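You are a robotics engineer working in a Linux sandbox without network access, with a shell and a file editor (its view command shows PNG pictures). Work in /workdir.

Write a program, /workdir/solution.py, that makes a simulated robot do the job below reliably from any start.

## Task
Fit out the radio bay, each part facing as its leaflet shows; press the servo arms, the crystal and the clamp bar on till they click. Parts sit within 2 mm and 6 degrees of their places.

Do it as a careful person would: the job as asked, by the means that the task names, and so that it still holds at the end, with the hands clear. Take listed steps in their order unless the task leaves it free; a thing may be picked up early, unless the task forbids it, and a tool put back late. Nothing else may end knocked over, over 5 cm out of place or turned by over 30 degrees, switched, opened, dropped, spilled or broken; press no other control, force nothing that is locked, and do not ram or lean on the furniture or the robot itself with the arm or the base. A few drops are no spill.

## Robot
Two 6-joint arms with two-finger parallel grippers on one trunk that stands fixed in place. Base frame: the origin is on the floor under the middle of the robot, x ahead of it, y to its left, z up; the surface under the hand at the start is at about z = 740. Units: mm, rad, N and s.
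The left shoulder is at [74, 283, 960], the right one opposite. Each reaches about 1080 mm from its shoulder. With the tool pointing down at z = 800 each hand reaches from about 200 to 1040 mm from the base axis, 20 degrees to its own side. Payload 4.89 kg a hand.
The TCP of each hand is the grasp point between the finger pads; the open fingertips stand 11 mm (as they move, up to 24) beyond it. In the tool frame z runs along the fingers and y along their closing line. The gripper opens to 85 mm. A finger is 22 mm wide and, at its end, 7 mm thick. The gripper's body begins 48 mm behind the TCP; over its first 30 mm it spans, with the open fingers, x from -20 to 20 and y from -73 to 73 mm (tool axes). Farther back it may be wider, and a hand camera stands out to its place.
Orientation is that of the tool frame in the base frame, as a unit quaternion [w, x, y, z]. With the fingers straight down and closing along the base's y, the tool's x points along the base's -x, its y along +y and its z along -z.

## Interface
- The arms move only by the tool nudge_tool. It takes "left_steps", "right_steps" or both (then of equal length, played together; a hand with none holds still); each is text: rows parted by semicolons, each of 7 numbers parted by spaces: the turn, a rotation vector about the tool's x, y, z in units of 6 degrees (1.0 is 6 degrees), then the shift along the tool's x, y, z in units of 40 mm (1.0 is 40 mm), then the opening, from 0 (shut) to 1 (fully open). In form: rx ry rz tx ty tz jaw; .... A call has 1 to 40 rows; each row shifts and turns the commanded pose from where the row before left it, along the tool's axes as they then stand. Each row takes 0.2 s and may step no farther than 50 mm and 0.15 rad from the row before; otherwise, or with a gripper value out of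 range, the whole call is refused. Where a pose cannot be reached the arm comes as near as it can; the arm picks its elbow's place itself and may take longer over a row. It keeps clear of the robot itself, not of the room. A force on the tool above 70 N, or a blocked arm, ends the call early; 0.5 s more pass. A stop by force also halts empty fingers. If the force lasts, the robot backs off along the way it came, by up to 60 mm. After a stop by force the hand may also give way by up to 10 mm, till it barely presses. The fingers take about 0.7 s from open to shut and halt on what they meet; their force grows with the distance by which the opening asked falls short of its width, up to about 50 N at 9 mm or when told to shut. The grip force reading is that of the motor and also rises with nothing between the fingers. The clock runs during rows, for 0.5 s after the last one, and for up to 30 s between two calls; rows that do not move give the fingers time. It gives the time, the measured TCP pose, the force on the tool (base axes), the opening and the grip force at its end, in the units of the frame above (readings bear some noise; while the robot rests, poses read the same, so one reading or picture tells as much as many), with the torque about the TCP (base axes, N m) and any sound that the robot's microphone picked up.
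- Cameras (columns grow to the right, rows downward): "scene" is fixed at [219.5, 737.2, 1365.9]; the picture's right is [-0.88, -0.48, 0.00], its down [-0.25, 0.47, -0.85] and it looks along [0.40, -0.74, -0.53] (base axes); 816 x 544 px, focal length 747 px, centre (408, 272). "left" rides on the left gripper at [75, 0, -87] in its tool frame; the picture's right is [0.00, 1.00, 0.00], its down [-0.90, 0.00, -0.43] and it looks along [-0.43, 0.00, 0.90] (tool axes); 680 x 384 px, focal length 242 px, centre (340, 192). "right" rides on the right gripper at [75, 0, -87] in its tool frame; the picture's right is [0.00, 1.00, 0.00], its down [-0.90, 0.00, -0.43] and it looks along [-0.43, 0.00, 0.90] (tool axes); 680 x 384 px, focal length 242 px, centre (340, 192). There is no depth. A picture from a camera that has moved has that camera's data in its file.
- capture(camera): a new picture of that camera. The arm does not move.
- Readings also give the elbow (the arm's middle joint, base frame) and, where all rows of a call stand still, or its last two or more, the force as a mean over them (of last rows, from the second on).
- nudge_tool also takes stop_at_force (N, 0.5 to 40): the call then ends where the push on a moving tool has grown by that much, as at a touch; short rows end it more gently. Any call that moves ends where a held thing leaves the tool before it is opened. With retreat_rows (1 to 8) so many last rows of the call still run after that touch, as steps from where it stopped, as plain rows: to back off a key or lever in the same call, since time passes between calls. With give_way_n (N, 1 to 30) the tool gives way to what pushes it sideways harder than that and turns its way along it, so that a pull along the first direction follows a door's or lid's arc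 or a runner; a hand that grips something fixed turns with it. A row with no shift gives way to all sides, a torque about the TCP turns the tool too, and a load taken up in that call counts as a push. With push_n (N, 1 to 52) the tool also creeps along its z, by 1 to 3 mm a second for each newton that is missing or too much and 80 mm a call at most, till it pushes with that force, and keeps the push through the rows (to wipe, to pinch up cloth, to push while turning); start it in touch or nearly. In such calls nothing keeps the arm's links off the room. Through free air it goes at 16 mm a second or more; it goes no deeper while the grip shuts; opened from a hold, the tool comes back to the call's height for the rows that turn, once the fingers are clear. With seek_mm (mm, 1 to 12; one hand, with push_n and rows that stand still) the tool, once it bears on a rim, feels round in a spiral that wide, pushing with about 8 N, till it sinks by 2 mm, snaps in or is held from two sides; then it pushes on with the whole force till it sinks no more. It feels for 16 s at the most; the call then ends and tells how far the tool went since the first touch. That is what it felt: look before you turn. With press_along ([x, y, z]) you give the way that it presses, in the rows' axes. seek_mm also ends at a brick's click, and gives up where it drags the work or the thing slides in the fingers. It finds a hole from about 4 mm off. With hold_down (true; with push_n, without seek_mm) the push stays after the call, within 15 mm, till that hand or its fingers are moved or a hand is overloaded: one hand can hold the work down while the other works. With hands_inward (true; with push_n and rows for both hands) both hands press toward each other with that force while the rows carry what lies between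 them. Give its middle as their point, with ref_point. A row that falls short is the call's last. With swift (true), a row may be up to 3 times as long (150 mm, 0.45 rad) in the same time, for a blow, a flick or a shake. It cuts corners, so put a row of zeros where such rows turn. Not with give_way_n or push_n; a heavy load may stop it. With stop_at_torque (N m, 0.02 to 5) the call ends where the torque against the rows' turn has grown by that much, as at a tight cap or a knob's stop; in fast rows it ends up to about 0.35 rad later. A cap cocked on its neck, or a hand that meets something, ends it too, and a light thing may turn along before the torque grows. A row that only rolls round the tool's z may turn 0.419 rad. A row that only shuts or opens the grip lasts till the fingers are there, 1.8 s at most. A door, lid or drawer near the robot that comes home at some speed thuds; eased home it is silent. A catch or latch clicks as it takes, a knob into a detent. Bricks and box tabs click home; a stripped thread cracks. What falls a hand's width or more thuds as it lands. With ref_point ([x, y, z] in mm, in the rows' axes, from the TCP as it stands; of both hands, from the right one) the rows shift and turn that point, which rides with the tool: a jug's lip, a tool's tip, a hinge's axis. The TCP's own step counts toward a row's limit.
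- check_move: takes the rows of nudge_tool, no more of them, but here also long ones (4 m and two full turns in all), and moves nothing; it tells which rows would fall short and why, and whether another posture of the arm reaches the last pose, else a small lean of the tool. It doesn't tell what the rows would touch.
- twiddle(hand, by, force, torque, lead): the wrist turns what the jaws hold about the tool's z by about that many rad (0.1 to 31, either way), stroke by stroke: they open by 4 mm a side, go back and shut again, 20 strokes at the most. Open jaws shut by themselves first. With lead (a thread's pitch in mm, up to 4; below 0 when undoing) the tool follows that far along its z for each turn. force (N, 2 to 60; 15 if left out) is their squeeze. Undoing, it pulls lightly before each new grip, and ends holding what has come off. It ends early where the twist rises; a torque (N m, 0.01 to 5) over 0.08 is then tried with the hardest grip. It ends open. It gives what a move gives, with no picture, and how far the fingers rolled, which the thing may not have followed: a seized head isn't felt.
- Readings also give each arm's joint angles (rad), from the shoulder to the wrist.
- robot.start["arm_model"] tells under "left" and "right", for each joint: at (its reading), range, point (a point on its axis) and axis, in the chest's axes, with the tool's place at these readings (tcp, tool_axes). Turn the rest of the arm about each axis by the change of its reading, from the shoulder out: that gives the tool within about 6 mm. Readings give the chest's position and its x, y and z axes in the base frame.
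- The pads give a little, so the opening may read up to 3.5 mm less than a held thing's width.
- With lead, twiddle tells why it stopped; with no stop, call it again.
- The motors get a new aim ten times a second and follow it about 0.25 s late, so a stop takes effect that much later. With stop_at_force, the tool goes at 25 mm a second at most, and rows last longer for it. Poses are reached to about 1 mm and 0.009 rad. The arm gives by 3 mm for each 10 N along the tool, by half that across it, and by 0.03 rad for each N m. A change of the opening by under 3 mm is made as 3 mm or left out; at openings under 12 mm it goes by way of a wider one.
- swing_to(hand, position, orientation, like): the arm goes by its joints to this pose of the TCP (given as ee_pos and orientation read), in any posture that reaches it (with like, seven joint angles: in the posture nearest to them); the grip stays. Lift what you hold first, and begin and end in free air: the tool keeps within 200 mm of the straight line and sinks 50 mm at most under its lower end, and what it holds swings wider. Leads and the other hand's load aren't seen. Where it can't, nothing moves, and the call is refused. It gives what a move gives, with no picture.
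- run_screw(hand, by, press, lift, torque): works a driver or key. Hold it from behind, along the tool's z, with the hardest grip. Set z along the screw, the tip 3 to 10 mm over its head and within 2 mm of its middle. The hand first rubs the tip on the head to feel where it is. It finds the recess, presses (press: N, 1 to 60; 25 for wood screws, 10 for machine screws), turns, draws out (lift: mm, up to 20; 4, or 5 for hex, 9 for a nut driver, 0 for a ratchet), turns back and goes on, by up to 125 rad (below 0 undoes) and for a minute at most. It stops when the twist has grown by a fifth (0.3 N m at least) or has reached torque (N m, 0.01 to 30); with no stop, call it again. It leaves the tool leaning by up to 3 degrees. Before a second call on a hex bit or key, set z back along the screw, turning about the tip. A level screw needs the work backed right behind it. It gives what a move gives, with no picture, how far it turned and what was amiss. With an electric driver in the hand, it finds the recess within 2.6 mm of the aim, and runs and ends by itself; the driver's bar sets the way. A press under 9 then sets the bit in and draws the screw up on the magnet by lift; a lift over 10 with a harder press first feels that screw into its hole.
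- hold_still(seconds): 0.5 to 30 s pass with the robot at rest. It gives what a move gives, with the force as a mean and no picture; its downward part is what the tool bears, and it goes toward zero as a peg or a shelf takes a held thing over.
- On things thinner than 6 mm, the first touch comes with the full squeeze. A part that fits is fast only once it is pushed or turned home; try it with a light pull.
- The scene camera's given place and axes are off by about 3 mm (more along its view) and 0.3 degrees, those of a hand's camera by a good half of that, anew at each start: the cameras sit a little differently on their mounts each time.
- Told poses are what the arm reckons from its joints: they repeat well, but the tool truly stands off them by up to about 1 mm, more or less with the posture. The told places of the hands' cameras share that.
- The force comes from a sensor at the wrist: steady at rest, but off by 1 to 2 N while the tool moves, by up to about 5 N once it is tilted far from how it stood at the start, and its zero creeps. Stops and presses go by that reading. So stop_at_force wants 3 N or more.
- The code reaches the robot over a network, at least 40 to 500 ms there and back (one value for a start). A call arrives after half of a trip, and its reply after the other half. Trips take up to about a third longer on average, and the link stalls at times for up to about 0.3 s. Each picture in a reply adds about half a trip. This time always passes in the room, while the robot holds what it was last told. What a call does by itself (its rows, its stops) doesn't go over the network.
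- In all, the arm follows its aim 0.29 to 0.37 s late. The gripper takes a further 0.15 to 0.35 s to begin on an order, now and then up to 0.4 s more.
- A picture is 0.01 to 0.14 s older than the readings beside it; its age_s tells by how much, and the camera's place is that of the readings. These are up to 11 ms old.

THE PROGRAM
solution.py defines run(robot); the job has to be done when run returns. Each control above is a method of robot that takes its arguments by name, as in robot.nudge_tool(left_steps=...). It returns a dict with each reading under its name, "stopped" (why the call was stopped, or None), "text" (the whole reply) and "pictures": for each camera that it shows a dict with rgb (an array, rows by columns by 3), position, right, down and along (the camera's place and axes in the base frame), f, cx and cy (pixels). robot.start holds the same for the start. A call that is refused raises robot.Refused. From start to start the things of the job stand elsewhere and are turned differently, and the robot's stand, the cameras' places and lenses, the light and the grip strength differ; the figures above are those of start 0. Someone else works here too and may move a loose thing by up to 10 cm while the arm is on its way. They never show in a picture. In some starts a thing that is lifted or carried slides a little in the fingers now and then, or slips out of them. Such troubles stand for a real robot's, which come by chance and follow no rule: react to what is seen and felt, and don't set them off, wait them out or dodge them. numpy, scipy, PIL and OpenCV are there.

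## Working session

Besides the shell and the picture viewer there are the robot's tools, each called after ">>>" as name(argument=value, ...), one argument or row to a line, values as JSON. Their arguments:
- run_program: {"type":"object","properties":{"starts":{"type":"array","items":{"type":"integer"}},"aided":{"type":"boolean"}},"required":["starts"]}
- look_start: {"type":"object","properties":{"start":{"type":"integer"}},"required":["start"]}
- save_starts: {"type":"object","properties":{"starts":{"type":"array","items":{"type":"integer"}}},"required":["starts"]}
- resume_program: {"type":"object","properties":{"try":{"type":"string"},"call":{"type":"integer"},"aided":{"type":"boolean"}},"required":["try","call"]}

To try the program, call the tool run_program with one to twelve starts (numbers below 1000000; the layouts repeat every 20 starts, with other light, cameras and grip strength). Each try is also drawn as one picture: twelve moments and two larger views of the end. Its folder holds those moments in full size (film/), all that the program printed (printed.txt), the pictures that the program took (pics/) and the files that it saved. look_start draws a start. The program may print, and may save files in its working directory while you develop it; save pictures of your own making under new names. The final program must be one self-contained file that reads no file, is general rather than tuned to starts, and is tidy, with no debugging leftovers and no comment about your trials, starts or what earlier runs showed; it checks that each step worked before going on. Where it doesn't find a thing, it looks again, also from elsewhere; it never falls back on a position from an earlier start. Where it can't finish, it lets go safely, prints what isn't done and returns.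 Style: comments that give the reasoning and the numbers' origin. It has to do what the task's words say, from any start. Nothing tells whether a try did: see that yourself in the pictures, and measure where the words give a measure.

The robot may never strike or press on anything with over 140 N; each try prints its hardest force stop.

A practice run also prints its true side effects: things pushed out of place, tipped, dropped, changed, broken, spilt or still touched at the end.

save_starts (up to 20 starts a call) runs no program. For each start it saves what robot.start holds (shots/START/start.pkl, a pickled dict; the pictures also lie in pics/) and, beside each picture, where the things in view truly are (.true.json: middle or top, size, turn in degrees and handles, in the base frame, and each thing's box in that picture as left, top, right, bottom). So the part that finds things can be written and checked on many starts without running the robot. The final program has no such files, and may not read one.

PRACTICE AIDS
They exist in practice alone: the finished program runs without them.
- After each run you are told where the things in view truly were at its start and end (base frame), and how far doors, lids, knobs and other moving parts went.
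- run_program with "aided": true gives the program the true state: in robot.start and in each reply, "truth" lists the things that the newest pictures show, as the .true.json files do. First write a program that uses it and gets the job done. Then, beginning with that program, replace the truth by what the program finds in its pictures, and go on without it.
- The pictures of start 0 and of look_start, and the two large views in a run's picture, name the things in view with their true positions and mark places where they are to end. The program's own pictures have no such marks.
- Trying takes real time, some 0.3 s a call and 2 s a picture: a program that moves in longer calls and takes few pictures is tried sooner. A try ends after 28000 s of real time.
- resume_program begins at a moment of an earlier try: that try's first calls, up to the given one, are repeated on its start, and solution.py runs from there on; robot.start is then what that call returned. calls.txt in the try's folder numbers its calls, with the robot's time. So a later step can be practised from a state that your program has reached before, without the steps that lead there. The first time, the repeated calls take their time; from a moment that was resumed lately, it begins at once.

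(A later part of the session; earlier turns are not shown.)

```bash
cd /workdir && sed -n 1,520p src/60_job.py
```

```text
# ------------------------------------------------------------------------------------------------
# The job
# ------------------------------------------------------------------------------------------------

# Where each hand looks from: x, y to its own side, z, lean toward the leaflet, yaw. The first
# three see the whole table and stay high enough over a leaflet that isn't found yet; the others
# look from elsewhere, and closer, for what is still missing.
STATIONS = [(470, 205, 985, 0, 0), (730, 205, 985, 0, 0), (560, 150, 1000, 35, 0)]
MORE_STATIONS = [(340, 300, 930, 0, 0), (560, 330, 930, 0, -40), (800, 300, 930, 0, -70), (780, 40, 960, 0, 0),
                 (600, 0, 930, 0, 40), (400, 40, 930, 0, 0)]
ATTEMPTS = 8  # for each place


@dataclass(eq=False)
class Part:
    kind: Kind
    pose: np.ndarray
    rolls: int = 0  # how many of its faces have been tried for the top


class Job:
    def __init__(self, robot):
        self.hands = [Hand(robot, "left"), Hand(robot, "right")]
        self.places = leaflet_steps()
        self.bay = None
        self.fixtures, self.fences, self.loose = [], [(TRUNK, np.eye(4))], []
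        self.hand = None  # the one at work; the other is parked
        self.part = self.move = None  # what it carries, and by which plan
        self.gripped = self.held = None  # that part's pose in the tool: as it was taken, and now
        self.target, self.failed = None, []  # the part in work; tool poses that brought no luck with it

    # ---- What is known

    def things(self, but=None):
        things = self.fixtures + [(p.kind.shape, p.pose) for p in self.loose if p is not but]
        if self.bay is not None:
            things += [(p.kind.shape, self.bay @ p.found) for p in self.places if p.found is not None and p is not but]
            things += [(BAY, self.bay)] if but is not BAY else []
        return things

    def scene(self, view, but):
        """The things that a view may show besides one, with the carried part where it now is."""
        if self.part:
            self.part.pose = view.tool @ self.held
        return self.things(but)

    def seat(self, place):
        return self.bay @ (place.host.found @ place.seat if place.host else place.seat)

    def offset(self, place, pose):
        """Shift and turn of a part from its seat."""
        return min((twist(inv(self.seat(place) @ turn(z=yaw)) @ pose) for yaw in place.kind.yaws), key=lambda six: abs(six[5]))

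    def clicked(self):
        """Whether a click was heard since the work on this place began."""
        return any(hand.clicked for hand in self.hands)

    def load(self):
        return (self.part.kind.shape, self.held) if self.part else None

    def planner(self, part, place):
        return Planner(self.hands, part.kind, self.seat(place), self.things(part) + self.fences, self.failed)

    # ---- Getting about

    def use(self, hand):
        """Parks the other arm."""
        for other in self.hands:
            if other is not hand and apart(other.aim, other.park)[0] > 20:
                self.travel(other, other.park)
        self.hand = hand

    def route(self, hand, poses):
        """Straight legs through these poses, above everything. The hand turns as its joints would,
        so that the wrist never runs into the end of its range."""
        path, gap, things = [], max(hand.jaw, hand.gap), self.things(self.part) + self.fences + [hand.twin]
        for a, b in zip(poses, poses[1:]):
            first, last = hand.solve(a, -0.02), hand.solve(b)
            if first is None or last is None:
                return None
            count = int(max(apart(a, b)[0] / 40, np.degrees(np.abs(last - first).max()) / 7)) + 1
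            for share in np.arange(1, count) / count:
                pose = hand.chain(first + share * (last - first))[0]
                pose[:3, 3] = a[:3, 3] + share * (b[:3, 3] - a[:3, 3])
                path.append(raised(pose, gap, self.load()))
            path.append(b)
        balls = np.vstack([finger_balls(round(gap)), BODY])
        for pose in path:
            joints = hand.solve(pose, -0.02)
            if joints is None or not is_clear(np.vstack([moved(pose, balls), hand.limb(pose, joints)]), things):
                return None
        return path

    def travel(self, hand, goal):
        """Up, and over to a pose that is above everything. If the straight way isn't clear, wider
        and wider detours are tried."""
        start, dice = raised(hand.aim, max(hand.jaw, hand.gap), self.load()), np.random.default_rng(0)
        for spread in np.linspace(0, 1, 100) ** 0.5:
            corners = [shift(*spread * dice.uniform([-250, -100, 0], [200, 100, 150])) @ pose for pose in (start, goal)]
            path = self.route(hand, [start, *corners, goal])
            if path:
                note("detour", spread) if spread else None
                path = [hand.aim, start, *path]
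                return hand.go([pose for a, b in zip(path, path[1:]) if max(apart(a, b)) > 0.01 for pose in between(a, b, 48)])
        raise Mishap("there is no clear way for the %s hand" % hand.side)

    # ---- Looking

    def survey(self, stations):
        """Looks over the table with both hands and finds everything anew."""
        known, views = self.things(), []
        self.bay, self.loose = None, []
        del self.fixtures[1:]  # only the leaflet stands high enough to be in the way
        for hand in sorted(self.hands, key=lambda hand: hand is not self.hand):
            self.use(hand)
            hand.jaw, own = OPEN, []
            for x, y, z, lean, yaw in stations:
                station = shift(x, 35 + y * hand.sign, z) @ turn(z=yaw * hand.sign) @ turn(y=-lean) @ DOWN
                if can_stand(hand, station, OPEN, self.things() + self.fences):
                    self.travel(hand, station)
                    own.append(hand.look())
            if hand.mount is MOUNT:
                hand.calibrate(own)
            views += own
        self.find_all(views, known)

    def find_all(self, views, known):
        """known: where things were last seen, which is where they are looked for first."""
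        def look_for(kind, count, things):
            return find(views, kind, count, things, [pose for shape, pose in known if shape is kind.shape])

        self.fixtures = self.fixtures[:1] or [(LEAFLET, find_leaflet([view for view in views if view.pose[0, 3] > 430]))]
        self.bay = next(iter(look_for(bay_kind, 1, self.things())), None)
        if self.bay is None:
            raise Mishap("the bay isn't found")
        for pose in look_for(tray_kind, 1, self.things()):
            self.fixtures.append((TRAY, pose))
            self.fences[1:] = [(BEYOND_TRAY, shift(*pose[:3, 3]))]
        for pose in look_for(board_kind, 1, self.things()):
            self.read_board(views, pose)
        place = next(place for place in self.places if place.found is None)
        pose, mark = track(views, place.kind.shape, self.seat(place), self.things(), 1, 10)
        if mark > SURE or self.clicked():  # a mishap has left the part in its place
            self.loose.append(Part(place.kind, pose))
        for kind in (bar, pack, receiver, servo, crystal, arm):
            count = sum(p.kind is kind and p.found is None for p in self.places) - sum(p.kind is kind for p in self.loose)
            self.loose += [Part(kind, pose) for pose in look_for(kind, count, self.things() + self.fences)]

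    def read_board(self, views, pose):
        """The board looks the same end for end; the arms on its pegs and the bar tell how it lies."""
        homes = [(arm, shift(x, 0, 19.9)) for x in PEG_XS] + [(bar, shift(BLOCK_X, 0, 18.1))]
        trials = []
        for board in (pose, pose @ turn(z=180)):
            things = self.things() + [(BOARD, board)]
            found = [(kind, *track(views, kind.shape, board @ home, things, 4, 4)) for kind, home in homes]
            trials.append(((board, found), sum(mark for _, _, mark in found)))
        board, found = best(trials)[0]
        self.fixtures.append((BOARD, board))
        self.loose += [Part(kind, at) for kind, at, mark in found if mark > 0.2]

    def sight_part(self, part, views):
        """Corrects a loose part's pose by close views. Tells whether it is about where it was."""
        kind, shape, things, was = part.kind, part.kind.shape, self.things(part), part.pose
        pose, mark = weighed(kind, track(views, shape, was, things), things)
        trials = [(pose, mark + 0.06), weighed(kind, track(views, shape, spun(shape, pose, 180), things), things)]
        if mark < CLEAN:  # another reading has to be clearly better, hence the 0.06
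            trials += [locate(views, kind, middle(shape, was)[:2], things), propped(views, kind, pose, things)]
        part.pose = best(trials)[0]
        note("sight", part.kind.name, [t[1] for t in trials], twist(inv(was) @ part.pose))
        if quality(views[-1:], shape, part.pose, things) < LIKELY:
            raise Mishap("the %s isn't where it was" % kind.name)
        distance, angle = apart(was, part.pose)
        return distance < 8 and angle < 12

    def has_rolled(self, part, view):
        """A pack with no print on top is taken to lie on its side, always the same one, so that it
        is turned on and on till the print is up."""
        if part.kind is not pack or upward(part.pose)[2] <= 0 or part.rolls == 4 or shows_print(view, part.pose):
            return False
        part.pose, part.rolls = rolled(PACK, part.pose, 90), part.rolls + 1
        return True

    def sight_bay(self, view, place):
        """Corrects the bay's pose by a view, most exactly at one place. Tells how far it was off."""
        was, trials = self.bay, []
        for guess in (was, search([view], BAY, [was], [110, 110, 0, 0, 0, 25], rounds=6)[0]):
            if not trials or max(apart(guess, was)) > 4:
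                self.bay = guess
                trials.append(track([view], BAY, guess, self.scene(view, BAY), 4, 2))
        self.bay, mark = best(trials)
        if mark < LIKELY:
            self.bay = was
            raise Mishap("the bay isn't where it was")
        # With height and tilt free, the outline fits best, but the camera judges distance to 2 mm
        # only. So the bay is then slid along the line of sight to the place till it stands on the table.
        free, _ = fit([view], BAY, self.bay, [2, 2, 2, 0.3, 0.3, 1], self.scene(view, BAY), (4, 2.5, 2, 2))
        rim = apply(inv(self.bay) @ self.seat(place), [0, 0, place.kind.entry])
        self.bay = shift(*view.on_level(view.project(apply(free, rim)), TABLE + rim[2])) @ turn(z=heading(free[:3, 0])) @ shift(*-rim)
        note("bay", [t[1] for t in trials], twist(inv(was) @ self.bay))
        return np.linalg.norm(apply(self.bay, BAY.corners) - apply(was, BAY.corners), axis=1).max()

    def sight_held(self, view, lifted=True):
        """Corrects the pose of the part in the fingers. One view can't tell a shift along the pads
        from one in height. But while the part still stands, its height is known, and once it is
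        lifted, it slides downward only. An arm can also roll on its round hub, by up to 13 degrees,
        where a blade meets the pad."""
        self.check_grip()
        kind, view = self.part.kind, view.shaded()
        pose, things = view.tool @ self.gripped, self.things(self.part)
        slack = [0.3, 0.4, 2.5, 0.3, 0.6] if lifted else [1.0, 0.4, 0.2, 0.3, 0.7]
        guesses = [pose] + [shift(z=-z) @ pose for z in (3, 6, 9) if lifted and z < kind.shape.high[2] / 2]
        guesses += [spun(kind.shape, pose, roll) for roll in (-9, 9) if kind is arm]
        trials = []
        for guess in guesses:
            found, _ = fit([view], kind.shape, guess, slack + [4 if kind is arm else 0.4], things, (4, 2.5, 2, 2), levelled(view.tool))
            trials.append((found, quality([view], kind.shape, found, things) - 0.03 * bool(trials)))
        self.held = inv(view.tool) @ best(trials)[0]
        note("held", [t[1] for t in trials], middle(kind.shape, self.held) - middle(kind.shape, self.gripped), rotvec(self.held @ inv(self.gripped)))

    def sight_work(self, place):
        """Measures the carried part, the bay and the part's host in one picture, so that the errors
        of camera and arm cancel. Tells how far the bay was off."""
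        view = self.hand.look()
        self.sight_held(view)
        off, host = self.sight_bay(view, place), place.host
        if host:  # it has nearly a millimetre of play in its own place
            pose, _ = fit([view], host.kind.shape, self.bay @ host.found, [0.7, 0.7, 0, 0, 0, 0.7], self.scene(view, host), (4, 2.5, 2, 2))
            host.found = inv(self.bay) @ pose
        return off

    def inspect(self, part, place):
        """Measures a part that was left in a place. Tells whether it sits and faces as it should,
        by the task's limits less what the measuring can be off."""
        self.hand.grip(60)
        view, shape = self.hand.look(), part.kind.shape
        home = inv(self.bay) @ part.pose
        self.sight_bay(view, place)
        view, things = view.shaded(), self.things(part)
        guesses = [spun(shape, self.bay @ home, yaw) for yaw in ((0, -10, 10) if part.kind is arm else (0,))]
        fits = [fit([view], shape, guess, [1, 1, 0.3, 1, 1, 4], things, (5, 3, 2, 2))[0] for guess in guesses]
        part.pose, mark = best([(pose, quality([view], shape, pose, things)) for pose in fits])
        facing = len(part.kind.yaws) > 1 or mark > quality([view], shape, spun(shape, part.pose, 180), things)
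        off = self.offset(place, part.pose)
        note("place", part.kind.name, mark, facing, off)
        return mark > LIKELY and facing and np.linalg.norm(off[:3]) < 1.8 and np.linalg.norm(off[3:5]) < 4, off[5]

    # ---- Handling

    def holds(self, width):
        """The pads give by up to 3.5 mm."""
        return -3.5 < self.hand.gap - width < 1.5

    def check_grip(self):
        if not self.holds(self.move.hold.width):
            raise Mishap("the %s has slipped" % self.part.kind.name)

    def approach(self, part, place):
        """Plans a part's next move and brings the hand above it."""
        self.move = move = self.planner(part, place).plan(part.pose)
        if move is None:
            raise Mishap("there is no way to take the %s" % part.kind.name)
        note("plan", part.kind.name, move.hand.side, move.final, move.gap, part.pose[:3, 3], (part.pose @ move.grasp)[:3, 2], move.goal[:3, 3])
        self.use(move.hand)
        self.hand.jaw = move.gap
        self.travel(self.hand, backed(part.pose @ move.grasp, move.gap))

    def reach(self, part, place):
        """Looks at a part from above everything and again from close by, since it may have been
        moved meanwhile."""
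        for _ in range(4):
            self.approach(part, place)
            views = [self.hand.look()]
            if self.sight_part(part, views):
                self.hand.move(part.pose @ self.move.grasp @ shift(z=-35), stop_at_force=8)
                views.append(self.hand.look())
                if self.sight_part(part, views) and not self.has_rolled(part, views[-1]):
                    return
        raise Mishap("the %s doesn't stay put" % part.kind.name)

    def drag(self, part):
        """The rubber of the fingertips grips a part better than the table does."""
        hand, tool = self.hand, part.pose @ self.move.grasp
        self.failed.append(tool)  # should the part not follow, the next try is another
        hand.move(shift(z=8) @ tool, stop_at_force=6)
        if hand.lower(shift(z=-4) @ tool, 4):
            hand.push(7, 3 * [hand.aim] + between(hand.aim, self.move.goal @ hand.aim, 5))
            part.pose = shift(*(hand.pose - tool)[:2, 3]) @ part.pose
        hand.move(shift(z=8) @ hand.pose)
        self.back_off()

    def take(self, part):
        hand, move = self.hand, self.move
        tool = part.pose @ move.grasp
        try:
            hand.go(between(hand.aim, tool @ shift(z=-28)) + [tool], stop_at_force=6)
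        except Mishap:
            if apart(hand.pose, tool)[0] > 3:  # nearer than that, a pad's corner has only met the support
                raise
        hand.grip(0)
        if not self.holds(move.hold.width):
            hand.grip(max(move.gap, hand.gap + 6))
            raise Mishap("the fingers have missed the %s" % part.kind.name)
        self.part, self.held = part, inv(hand.pose) @ part.pose
        self.held[1, 3] = inv(move.grasp)[1, 3]  # the fingers have centred it
        if move.final:
            self.gripped = self.held
            self.sight_held(hand.look(), lifted=False)
            self.gripped = self.held
        hand.move(shift(z=15) @ hand.aim, step=8)
        self.check_grip()

    def back_off(self):
        self.hand.move(backed(self.hand.pose @ shift(z=-30), self.hand.jaw))

    def let_go(self, pose):
        self.hand.grip(max(self.move.gap - 2, self.hand.gap + 4))
        self.part.pose, self.part = pose, None
        self.back_off()

    def set_down(self, goal):
        """The last stretch goes by feel, as the part may have slid."""
        hand, tool = self.hand, goal @ inv(self.held)
        self.travel(hand, raised(tool, hand.gap, self.load()))
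        hand.move(shift(z=15) @ tool, stop_at_force=8)
        hand.lower(shift(z=-5) @ tool, 4)
        self.let_go(settled(self.part.kind.shape, goal))

    def tool_over(self, place, height):
        return shift(z=height) @ self.seat(place) @ self.move.goal @ inv(self.held)

    def hover(self, place):
        """Brings the part just over the rim of its place, by a look from above everything and one
        from close by."""
        hand, entry = self.hand, place.kind.entry
        for _ in range(4):
            self.travel(hand, raised(self.tool_over(place, entry + 6), hand.gap, self.load()))
            if self.sight_work(place) < 12:
                hand.move(self.tool_over(place, entry + 6), stop_at_force=6)
                if self.sight_work(place) < 5:
                    return hand.move(self.tool_over(place, entry + 3), stop_at_force=6)
        raise Mishap("the bay doesn't stay put")

    def is_in(self, place):
        """Whether the carried part is past the rim, which holds it up by 3.5 mm at the least."""
        self.sight_work(place)
        off = self.offset(place, self.hand.pose @ self.held)
        note("in?", off, self.hand.force)
        return off[2] < max(2.3, place.kind.entry / 2) and np.linalg.norm(off[:2]) < 3

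    def insert(self, place):
        """Lowers the part into its place, giving way to the chamfers; on the rim it feels round."""
        hand = self.hand
        for _ in range(3):
            self.hover(place)
            touched = hand.lower(self.tool_over(place, -2), 10, give_way_n=2)
            if self.clicked() or self.is_in(place):
                return
            if touched:
                hand.push(10, seek_mm=4)
                if self.clicked() or self.is_in(place):
                    return
            hand.move(shift(z=place.kind.entry + 3) @ hand.pose)
        raise Mishap("the %s doesn't go in" % place.kind.name)

    def straighten(self, part, place):
        """Turns an arm on its shaft, which is possible only before the click."""
        hand, grasp = self.hand, self.move.grasp
        pose = flattened(part.pose, self.seat(place))
        hand.jaw = self.move.gap
        hand.move(pose @ grasp @ shift(z=-15), stop_at_force=6)
        hand.move(pose @ grasp, stop_at_force=6)
        hand.grip(0)
        part.pose = spun(ARM, pose, -self.offset(place, pose)[5])
        hand.follow(between(hand.aim, part.pose @ grasp), 2)
        hand.grip(self.move.gap)
        self.back_off()

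    def press(self, part):
        """Presses on a part's top, harder and harder till a click is heard. Between the pads it
        would slide from some 25 N on, so the shut fingertips do it."""
        hand = self.hand
        hand.grip(0)
        top = apply(part.pose, [0, 0, part.kind.shape.high[2]])
        tips = shift(*top - hand.aim[:3, 3]) @ hand.aim @ shift(z=-fingertip(0))
        hand.move(shift(z=6) @ tips, stop_at_force=6)
        hand.lower(shift(z=-3) @ tips, 5)
        for force in (20, 30, 40, 52):
            if not self.clicked():
                hand.push(force)
                note("pushed", force, hand.force, hand.pose[2, 3], self.clicked())
        self.back_off()

    def secure(self, part, place):
        """Checks a part that lies in its place, sets it straight and presses it home if it has to
        click. Tells whether the place is now filled; if not, the part has to come out again."""
        kind = place.kind
        sits, yaw = self.inspect(part, place)
        for _ in range(3):
            if kind is arm and sits and abs(yaw) > 2.5 and self.move.final and not self.clicked():
                self.straighten(part, place)
                sits, yaw = self.inspect(part, place)
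        for _ in range(2):
            if kind.clicks and sits and abs(yaw) < 4 and not self.clicked():
                self.press(part)
                sits, yaw = self.inspect(part, place)
        place.checked = (self.clicked() if kind.clicks else sits) and abs(yaw) < 5
        if place.checked or kind.clicks and self.clicked():  # what has clicked stays: a pull would lift its host
            place.found = inv(self.bay) @ (flattened(part.pose, self.seat(place)) if sits else self.seat(place))
            self.loose.remove(part)
        elif kind is bar and sits:  # it looks the same on both faces, but clicks only the right way up
            part.pose = rolled(BAR, part.pose, 180)
        return place.found is not None

    def choose(self, place):
        """The part to use next: one that is in the way on the bay, else one that needs no turning."""
        def merit(part):
            on_bay = (np.abs(apply(inv(self.bay), middle(part.kind.shape, part.pose))[:2]) < BAY.high[:2]).all()
            return on_bay, part.pose[2, 2] > 0.99

        parts = sorted((part for part in self.loose if part.kind is place.kind), key=merit, reverse=True)
        if not parts:
            raise Mishap("no %s is found" % place.kind.name)
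        return next((part for part in parts[:-1] if self.planner(part, place).plan(part.pose)), parts[-1])

    def fill(self, place):
        """Moves a part, by way of the table if it has to be turned or handed over, into a place."""
        self.target = part = self.choose(place)
        if np.linalg.norm(self.offset(place, part.pose)[:3]) < 3 or self.clicked():
            self.approach(part, place)
            if self.secure(part, place):
                return
        for _ in range(10):
            self.reach(part, place)
            if self.move.hold is None:
                self.drag(part)
                continue
            self.take(part)
            if not self.move.final:
                self.set_down(self.move.goal)
                continue
            self.insert(place)
            self.let_go(self.seat(place) @ self.move.goal)
            if self.secure(part, place):
                return
            if part.pose[2, 2] > 0:
                raise Mishap("the %s isn't home" % place.kind.name)
        raise Mishap("the %s can't be brought upright" % place.kind.name)

    def recover(self, place):
        """Frees the hand after a mishap: what it still holds goes down on free table, or failing
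        that, on what is under it."""
        hand = self.hand
        if self.target and self.move and not self.part:
            self.failed.append(self.target.pose @ self.move.grasp)
        if self.part and hand.gap > 3 and not self.clicked():
            with suppress(Mishap):
                pose = hand.pose @ self.held
                for goal in self.planner(self.part, place).landings(hand, pose, levelled(pose), inv(self.held), self.move.gap):
                    return self.set_down(goal)
            if self.part and hand.gap > 3:
                hand.lower(shift(z=TABLE - lowest(hand.pose, hand.gap, self.load())) @ hand.pose, 4)
        with suppress(Mishap):
            if self.part:
                self.let_go(self.part.pose)
            elif lowest(hand.pose, hand.gap) < CRUISE - 5:
                self.back_off()
        self.loose = [part for part in self.loose if part is not self.target]  # it has to be found anew
        self.target = self.move = None

    def work(self):
        fresh = False
        for place in self.places:
            self.target, self.failed = None, []
            for hand in self.hands:
                hand.clicked = False
            for attempt in range(ATTEMPTS):
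                try:
                    if not fresh:
                        self.survey(STATIONS + (MORE_STATIONS if attempt > 1 else []))
                        note("survey", [(p.kind.name, p.pose[:3, 3].round().tolist(), upward(p.pose).tolist()) for p in self.loose])
                    fresh = True
                    self.fill(place)
                except Mishap as mishap:
                    print("Trouble with a %s: %s." % (place.kind.name, mishap))
                    self.recover(place)
                    fresh = False
                if place.found is not None:
                    break
            else:
                return


def run(robot):
    job = Job(robot)
    job.work()
    with suppress(Mishap):
        job.use(None)
    missing = [place.kind.name for place in job.places if not place.checked]
    print("Not done: " + ", ".join(missing) if missing else "The radio bay is fitted out.")
```

```bash
cd /workdir && cat src/10_geometry.py src/20_models.py
```

```text
from contextlib import suppress
from copy import copy
from dataclasses import dataclass
from functools import cached_property, lru_cache
from itertools import islice, product

import cv2
import numpy as np
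from scipy import ndimage
from scipy.spatial import ConvexHull
from scipy.spatial.transform import Rotation

# ------------------------------------------------------------------------------------------------
# Poses: 4 x 4 matrices, mm. Angles are degrees unless a name says otherwise.
# ------------------------------------------------------------------------------------------------

TABLE = 740.0  # height of the table top, from the robot's data sheet


def shift(x=0.0, y=0.0, z=0.0):
    pose = np.eye(4)
    pose[:3, 3] = x, y, z
    return pose


def turn(x=0.0, y=0.0, z=0.0):
    """A turn by this rotation vector."""
    pose = np.eye(4)
    pose[:3, :3] = Rotation.from_rotvec([x, y, z], degrees=True).as_matrix()
    return pose


def inv(pose):
    return np.linalg.inv(pose)


def apply(pose, points):
    return np.asarray(points, float) @ pose[:3, :3].T + pose[:3, 3]


def rotvec(pose):
    return Rotation.from_matrix(pose[:3, :3]).as_rotvec(degrees=True)


def twist(pose):
    """Shift and rotation vector of a pose, as six numbers."""
    return np.r_[pose[:3, 3], rotvec(pose)]


def from_twist(six):
    return shift(*six[:3]) @ turn(*six[3:])


def apart(a, b):
    """Distance and angle between two poses."""
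    six = twist(inv(a) @ b)
    return np.linalg.norm(six[:3]), np.linalg.norm(six[3:])


def heading(vector):
    return np.degrees(np.arctan2(vector[1], vector[0]))


def flattened(pose, level):
    """The pose set upright at the height of another."""
    return shift(*pose[:2, 3], level[2, 3]) @ turn(z=heading(pose[:3, 0]))


def wrap(angle):
    return (angle + 180.0) % 360.0 - 180.0


DOWN = turn(y=180)  # fingers down, closing along the base's y, the camera on the robot's side


# ------------------------------------------------------------------------------------------------
# Shapes: every thing is a set of painted convex solids. They serve both to predict outlines in a
# picture and to keep the hand clear of things.
# ------------------------------------------------------------------------------------------------

(PALE, BLACK, BLUE, BRASS, YELLOW, ORANGE, TEAL, RED, WOOD, BROWN,
 GREEN, WHITE, STEEL, SHADE, DIM, VEIL) = range(16)
NOTHING = -1  # a ray that meets no solid; VEIL marks solids that hide things but are not matched


def lit(paints, rises):
    """The light comes from above: a white face looks dim unless its normal rises by 30 degrees."""
    return np.where((paints == WHITE) & (rises < 0.5), DIM, paints)


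class Solid:
    """The convex hull of some points, with its planes and with samples along its edges."""

    def __init__(self, points, paint):
        hull = ConvexHull(points)
        self.paint = paint
        self.corners = hull.points[hull.vertices]
        self.centre = (self.corners.min(0) + self.corners.max(0)) / 2
        self.radius = np.linalg.norm(self.corners - self.centre, axis=1).max()
        self.planes = hull.equations[np.unique(hull.equations.round(5), axis=0, return_index=True)[1]]
        self.triangles, self.normals = hull.points[hull.simplices], hull.equations[:, :3]
        samples = []
        for i, neighbours in enumerate(hull.neighbors):
            for k, j in enumerate(neighbours):
                one, other = hull.equations[[i, j], :3]
                if j > i and one @ other < 0.99999:
                    a, b = hull.points[np.delete(hull.simplices[i], k)]
                    length = np.linalg.norm(b - a)
                    count = max(1, round(length / (1.5 if length < 60 else 3.0)))
                    for part in (np.arange(count) + 0.5) / count:
                        samples.append(np.r_[a + part * (b - a), (b - a) / count, one, other])
        self.edges = np.array(samples)  # point, its stretch of the edge, and the normals of the two faces


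def box(xs, ys, zs, paint):
    """xs, ys, zs: from and to, or one number for a half width about zero."""
    spans = [(-s, s) if np.isscalar(s) else s for s in (xs, ys, zs)]
    return Solid([(x, y, z) for x in spans[0] for y in spans[1] for z in spans[2]], paint)


def lathe(x, y, profile, paint):
    """A round solid with an upright axis; profile lists (radius, z)."""
    angles = np.arange(20) * np.pi / 10
    return Solid([(x + r * np.cos(a), y + r * np.sin(a), z) for r, z in profile for a in angles], paint)


def rod(x, y, radius, zs, paint):
    return lathe(x, y, [(radius, z) for z in zs], paint)


def rounded(half_x, half_y, zs, radius, paint):
    """A box with all its edges rounded."""
    steps = np.radians([0, 22.5, 45, 67.5, 90] if radius > 2 else [0, 45, 90])
    ball = np.array([(np.cos(a) * np.cos(b), np.sin(a) * np.cos(b), np.sin(b)) for a in steps for b in steps])
    corner = np.array([half_x, half_y, (zs[1] - zs[0]) / 2]) - radius + radius * ball
    signs = [(x, y, z) for x in (-1, 1) for y in (-1, 1) for z in (-1, 1)]
    return Solid(np.vstack([corner * s for s in signs]) + [0, 0, (zs[0] + zs[1]) / 2], paint)


def frame(x, y, inner, wall, zs, paint):
    """Four walls round an opening with the half widths inner."""
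    a, b = inner
    return [box((x + s * a, x + s * (a + wall)), (y - b - wall, y + b + wall), zs, paint) for s in (-1, 1)] + \
           [box((x - a, x + a), (y + s * b, y + s * (b + wall)), zs, paint) for s in (-1, 1)]


class Shape:
    def __init__(self, solids):
        self.solids = solids
        self.paints = np.array([s.paint for s in solids])
        self.corners = np.vstack([s.corners for s in solids])
        self.low, self.high = self.corners.min(0), self.corners.max(0)
        self.centre = (self.low + self.high) / 2
        self.radius = np.linalg.norm(self.corners - self.centre, axis=1).max()
        self.edges = np.vstack([s.edges for s in solids])
        self.owner = np.concatenate([np.full(len(s.edges), i) for i, s in enumerate(solids)])

    @cached_property
    def surface(self):
        """Points spread evenly over the outside: the points, normals, paints, and each one's area."""
        triangles = np.vstack([s.triangles for s in self.solids])
        normals = np.vstack([s.normals for s in self.solids])
        paints = np.concatenate([np.full(len(s.normals), s.paint) for s in self.solids])
        sides = triangles[:, 1:] - triangles[:, :1]
        areas = np.linalg.norm(np.cross(sides[:, 0], sides[:, 1]), axis=1) / 2 * (paints != VEIL)
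        dice = np.random.default_rng(0)
        picks = dice.choice(len(areas), 4000, p=areas / areas.sum())
        points = np.einsum("nk,nkd->nd", dice.dirichlet([1, 1, 1], len(picks)), triangles[picks])
        bare = np.flatnonzero(self.distance(points + 0.02 * normals[picks]) > 0)[:700]
        return points[bare], normals[picks[bare]], paints[picks[bare]], areas.sum() / (bare[-1] + 1)

    def cast(self, eye, rays):
        """For unit rays from eye (own frame): distance to the first solid met, its index, and the
        normal there."""
        depth, index, normals = np.full(len(rays), np.inf), np.full(len(rays), NOTHING), np.zeros(rays.shape)
        for i, solid in enumerate(self.solids):
            to = solid.centre - eye
            near = np.flatnonzero(to @ to - (rays @ to) ** 2 < solid.radius ** 2)
            if len(near):
                slope = rays[near] @ solid.planes[:, :3].T
                slope[slope == 0] = 1e-12
                reach = -(solid.planes[:, :3] @ eye + solid.planes[:, 3]) / slope
                fronts = np.where(slope < 0, reach, -np.inf)
                enter, leave = fronts.max(1), np.where(slope > 0, reach, np.inf).min(1)
                hit = (enter < leave) & (enter > 0) & (enter < depth[near])
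                depth[near[hit]], index[near[hit]] = enter[hit], i
                normals[near[hit]] = solid.planes[fronts[hit].argmax(1), :3]
        return depth, index, normals

    def distance(self, points, but=None):
        """How far points (own frame) are outside the solids, but for those of one paint; below
        zero inside. Off a corner it tells too little."""
        return np.min([(points @ s.planes[:, :3].T + s.planes[:, 3]).max(1) for s in self.solids if s.paint != but], axis=0)


# ------------------------------------------------------------------------------------------------
# The kit and the hand. Sizes are measured on the things; a part's origin is the middle of its
# underside, with y along its length. The bay's x runs from the posts toward the servo cut-outs.
# ------------------------------------------------------------------------------------------------

SIGNS = (-1, 1)
DECK = 42.3  # top of the bay's deck
SHAFT_Y, SLOT_Y = 10.0, -12.0  # the servo's shaft and the receiver's crystal slot, off the middle
SERVO_XS, RECEIVER_X, PACK_X = (12.0, 57.0, 102.0), -38.0, -97.0

SERVO = Shape(
    [rounded(10, 20, (0, 37.2), 1.7, BLACK), box(8.9, 26.9, (25.1, 28), BLACK),
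     rod(0, SHAFT_Y, 7.5, (37.2, 40.1), BLUE), lathe(0, SHAFT_Y, [(2.8, 40.1), (2.8, 44.2), (2, 45)], BRASS)]
    + [rod(a * 5, b * 23.9, 1.7, (28, 28.3), BRASS) for a in SIGNS for b in SIGNS]
    + [box((a * 10, a * 10.1), 16, (5, 20.7), WHITE) for a in SIGNS])

RECEIVER = Shape(
    [rounded(15, 23, (0, 18.4), 1.4, TEAL), box(12.45, (-1.35, 10.5), (18.4, 18.5), WHITE),
     box(12, (13, 22), (18.4, 19.2), BLACK), box(3.8, (SLOT_Y - 6.6, SLOT_Y + 6.6), (18.4, 18.45), SHADE)])

PACK = Shape([rounded(14.2, 25.75, (0, 29), 6, YELLOW)])

CRYSTAL = Shape([rounded(2.95, 5.8, (0, 11.2), 1, STEEL), rounded(3.55, 6.6, (10.2, 22.8), 0.6, ORANGE)])

ARM = Shape(
    [rod(0, 0, 5.7, (0.05, 9.4), WHITE), rod(0, 0, 3, (0, 0.05), SHADE)]
    + [Solid([(a * x, b * y, z) for x, y in ((3.65, 4), (2.55, 17.8), (1.55, 18.8)) for a in SIGNS
              for z in (5.5, 9.2)], WHITE) for b in SIGNS]
    + [rod(0, b * y, 0.8, (9.2, 9.25), SHADE) for b in SIGNS for y in (9.5, 13, 16.5)])

BAR = Shape([box(6.8, 43, (0, 7.75), BLUE)]
            + [rod(0, b * 35.5, 3.15, (z, z + 0.05), SHADE) for b in SIGNS for z in (-0.05, 7.75)])


def bay_shape():
    # Only the upper rims of the cut-outs show as clean edges, so the deck is modelled as a skin.
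    skin = (DECK - 0.3, DECK)
    xs = [-127.2] + [x + s * 10.75 for x in SERVO_XS for s in SIGNS] + [127.2]
    solids = [box((xs[k], xs[k + 1]), 20.75, skin, WOOD) for k in (0, 2, 4, 6)]
    solids += [box(123.2, 43.75, (5, skin[0]), SHADE), box(138, 61, (0, 5), VEIL)]
    solids += frame(RECEIVER_X, 0, (15.7, 23.7), 3.7, (DECK, 47.5), BLACK)
    solids += frame(PACK_X, 0, (15.2, 26.7), 3.6, (DECK, 49.4), BLACK)
    for s in SIGNS:
        solids += [box(127.2, (s * 20.75, s * 43.75), skin, WOOD),
                   box((s * 127.2, s * 123.2), 43.75, (5, skin[0]), WOOD),
                   box(127.8, (s * 43.75, s * 48), (5, 43.8), RED),
                   rod(PACK_X, s * 35.5, 4.5, (DECK, 71.6), BRASS),
                   lathe(PACK_X, s * 35.5, [(2.55, 71.6), (2.55, 80.4), (0.8, 82.9)], BRASS)]
    return Shape(solids)


BAY = bay_shape()

PEG_XS, BLOCK_X = (-82.5, -47.5, -12.5), 82.5  # where the board holds the arms and the bar
BOARD = Shape([box(102.5, 46, (0, 7.65), BROWN)] + [rod(x, 0, 4.5, (7.65, 19.9), BROWN) for x in PEG_XS]
              + [box((23, 37), 10, (7.65, 15), BROWN)]
              + [box((BLOCK_X - 7, BLOCK_X + 7), (s * 20, s * 30), (7.65, 18.1), BROWN) for s in SIGNS])

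TRAY = Shape([box(52, 137, (0, 2), GREEN)] + frame(0, 0, (52, 137), 3, (0, 35), GREEN))

# The leaflet on its easel, from the middle of its foot, with 20 mm to spare at the sides.
LEAFLET_WIDTH, LEAFLET_LENGTH, LEAFLET_SLOPE = 420, 305, 60
LEAFLET = Shape([Solid([(x, s * (LEAFLET_WIDTH / 2 + 20), z) for x, z in ((0, 0), (155, 268), (200, 0))
                        for s in SIGNS], VEIL)])

# Room that an arm keeps out of: the trunk; the other arm, from its TCP; and from the tray's
# middle, the other job's motor stand to its right and leaflet behind it.
TRUNK = Shape([box((-100, 170), 600, (0, 1100), VEIL)])
PARKED = Shape([box((-450, 80), 75, (-25, 450), VEIL)])
BEYOND_TRAY = Shape([box((-150, 400), (-500, -130), (0, 190), VEIL),
                     Solid([(x, y, z) for x, z in ((175, 0), (330, 270), (400, 0)) for y in (-500, 0)], VEIL)])

UPRIGHT, OVERTURNED = np.eye(4), turn(y=180)
ON_SIDE, ON_END = (turn(y=90), turn(y=-90)), (turn(x=90), turn(x=-90))


class Hold:
    """Where a part can be pinched: along which of its axes, and the box whose faces take the pads."""

    def __init__(self, axis, xs, ys, zs):
        corners = box(xs, ys, zs, VEIL).corners
        low, high = corners.min(0), corners.max(0)
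        self.axis, self.centre, self.half = axis, (low + high) / 2, (high - low) / 2
        self.width = 2 * self.half[axis]
        self.face = np.stack(np.meshgrid(*np.linspace(low, high, 11).T), -1).reshape(-1, 3)


@dataclass(eq=False)
class Kind:
    name: str
    shape: Shape
    keys: tuple  # the paints that give it away
    rests: tuple = (UPRIGHT,)  # the ways it can lie, the usual one first
    holds: tuple = ()  # the first one leaves the part free to go into its place
    entry: float = 0.0  # how high over its seat it meets the rim of its place
    yaws: tuple = (0,)  # the turns that leave it facing the same
    clicks: bool = False


bay_kind, board_kind, tray_kind = Kind("bay", BAY, (RED,)), Kind("board", BOARD, (BROWN,)), Kind("tray", TRAY, (GREEN,))
ANY_WAY = (UPRIGHT, *ON_SIDE, *ON_END, OVERTURNED)
servo = Kind("servo", SERVO, (BLUE, BLACK), ANY_WAY,
             (Hold(0, 10, 11, (27.5, 37.2)), Hold(2, 10, (-19, 1), (0, 37.2)), Hold(1, 10, 20, (0, 20)),
              Hold(1, 8.9, 26.9, (25.1, 28))), 25.1)
receiver = Kind("receiver", RECEIVER, (TEAL,), ANY_WAY,
                (Hold(0, 15, 11, (7.5, 17)), Hold(2, 11, 11, (0, 18.4)), Hold(1, 11, 23, (2, 17))), 5.2)
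pack = Kind("pack", PACK, (YELLOW,), (UPRIGHT, ON_END[0]),
            (Hold(0, 14.2, 11, (9.5, 23)), Hold(2, 8, 11, (0, 29)), Hold(1, 8, 25.75, (6, 23))), 7.1, (0, 180))
crystal = Kind("crystal", CRYSTAL, (ORANGE,), (ON_SIDE[0], UPRIGHT, ON_END[0], OVERTURNED),
               (Hold(1, 3.5, 6.6, (13, 22.8)), Hold(0, 3.55, 6.6, (10.5, 22.8)), Hold(2, 3, 5.8, (0, 22.8))),
               7.6, (0, 180), True)
arm = Kind("servo arm", ARM, (WHITE,), (UPRIGHT, OVERTURNED, ON_SIDE[0]),
           (Hold(0, 5.7, 1.5, (2.5, 9.4)), Hold(2, 4, 4, (0, 9.4))), 4.5, (0, 180), True)
bar = Kind("clamp bar", BAR, (BLUE,), (UPRIGHT, ON_SIDE[0]),
           (Hold(0, 6.8, 11, (2.5, 7.75)), Hold(2, 6.8, 11, (0, 7.75))), 11.0, (0, 180), True)


@dataclass(eq=False)
class Place:
    kind: Kind
    seat: np.ndarray  # the part's pose when home, in the bay or on its host
    host: "Place" = None
    found: np.ndarray = None  # once filled: the part's pose in the bay, as measured
    checked: bool = False  # whether that part was seen to sit right


def leaflet_steps():
    """The places in the order of the leaflet's steps. The middle servo faces the other way."""
    servos = [Place(servo, shift(x, 0, DECK - servo.entry) @ turn(z=yaw)) for x, yaw in zip(SERVO_XS, (0, 180, 0))]
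    arms = [Place(arm, shift(0, SHAFT_Y, 40.6), host) for host in servos]
    radio = Place(receiver, shift(RECEIVER_X, 0, DECK))
    return [*servos, *arms, radio, Place(crystal, shift(0, SLOT_Y, 10.85), radio),
            Place(pack, shift(PACK_X, 0, DECK)), Place(bar, shift(PACK_X, 0, 72.3))]


PAD_WIDTH, PAD_THICKNESS, PAD_LENGTH = 21.8, 6.8, 37.6


def fingertip(gap):
    """How far the fingertips stand beyond the TCP: they swing on links of 57.5 mm, from 24 mm
    when shut to 11 mm when open."""
    return np.sqrt(57.5 ** 2 - (gap / 2 - 5.5) ** 2) - 33.2


@lru_cache(None)
def gripper(gap):
    """The hand in its tool frame. Only the pads are exact; the rest errs on the large side."""
    half, tip = gap / 2, fingertip(gap)
    corner = [(PAD_WIDTH / 2 - 4.5 + 4.5 * np.cos(a), tip - 4.5 + 4.5 * np.sin(a)) for a in np.radians([0, 30, 60, 90])]
    solids = [Solid([(a * x, s * y, z) for x, z in corner + [(PAD_WIDTH / 2, tip - PAD_LENGTH)] for a in SIGNS
                     for y in (half, half + PAD_THICKNESS)], BLACK) for s in SIGNS]
    knuckle, elbow = (half + 7.7, tip - 44.5), (half + 25.6, tip - 51)
    ring = [(np.cos(a), np.sin(a)) for a in np.arange(8) * np.pi / 4]
    for width, ends, radius in ((8, [(half + 9, tip - 12), (half + 10, tip - 40)], 5), (14, [knuckle, elbow], 7),
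                                (20, [knuckle, (13.2, -77.5)], 7), (14, [elbow, (64, -82)], 8)):
        solids += [Solid([(a * width, s * (y + radius * c), z + radius * d) for a in SIGNS for y, z in ends
                          for c, d in ring], VEIL) for s in SIGNS]
    return Shape(solids + [box(20, 30, (-70, -48), VEIL), rod(0, 0, 40, (-240, -62), VEIL)])


# Each paint's colour where the table shows as TABLE_RGB, and how far its tint and its brightness
# (a logarithm) stray with light, shade and grain. SHADE is the inside of a hole, of any tint.
TABLE_RGB = np.array([165.0, 158.0, 143.0])
PALETTE = {PALE: ((140, 134, 120), 0.02, 0.4), BLACK: ((36, 34, 32), 0.055, 0.33),
           BLUE: ((37, 55, 96), 0.025, 0.3), BRASS: ((88, 62, 18), 0.05, 0.33),
           YELLOW: ((138, 113, 28), 0.02, 0.25), ORANGE: ((138, 73, 30), 0.03, 0.27),
           TEAL: ((38, 61, 62), 0.03, 0.28), RED: ((92, 34, 33), 0.035, 0.27),
           WOOD: ((132, 109, 79), 0.015, 0.24), BROWN: ((78, 59, 43), 0.02, 0.25),
           GREEN: ((40, 75, 42), 0.04, 0.35), WHITE: ((145, 142, 136), 0.02, 0.35),
           STEEL: ((100, 97, 92), 0.035, 0.33), SHADE: ((24, 23, 21), 0.5, 0.4),
           DIM: ((90, 87, 80), 0.05, 0.5)}
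```

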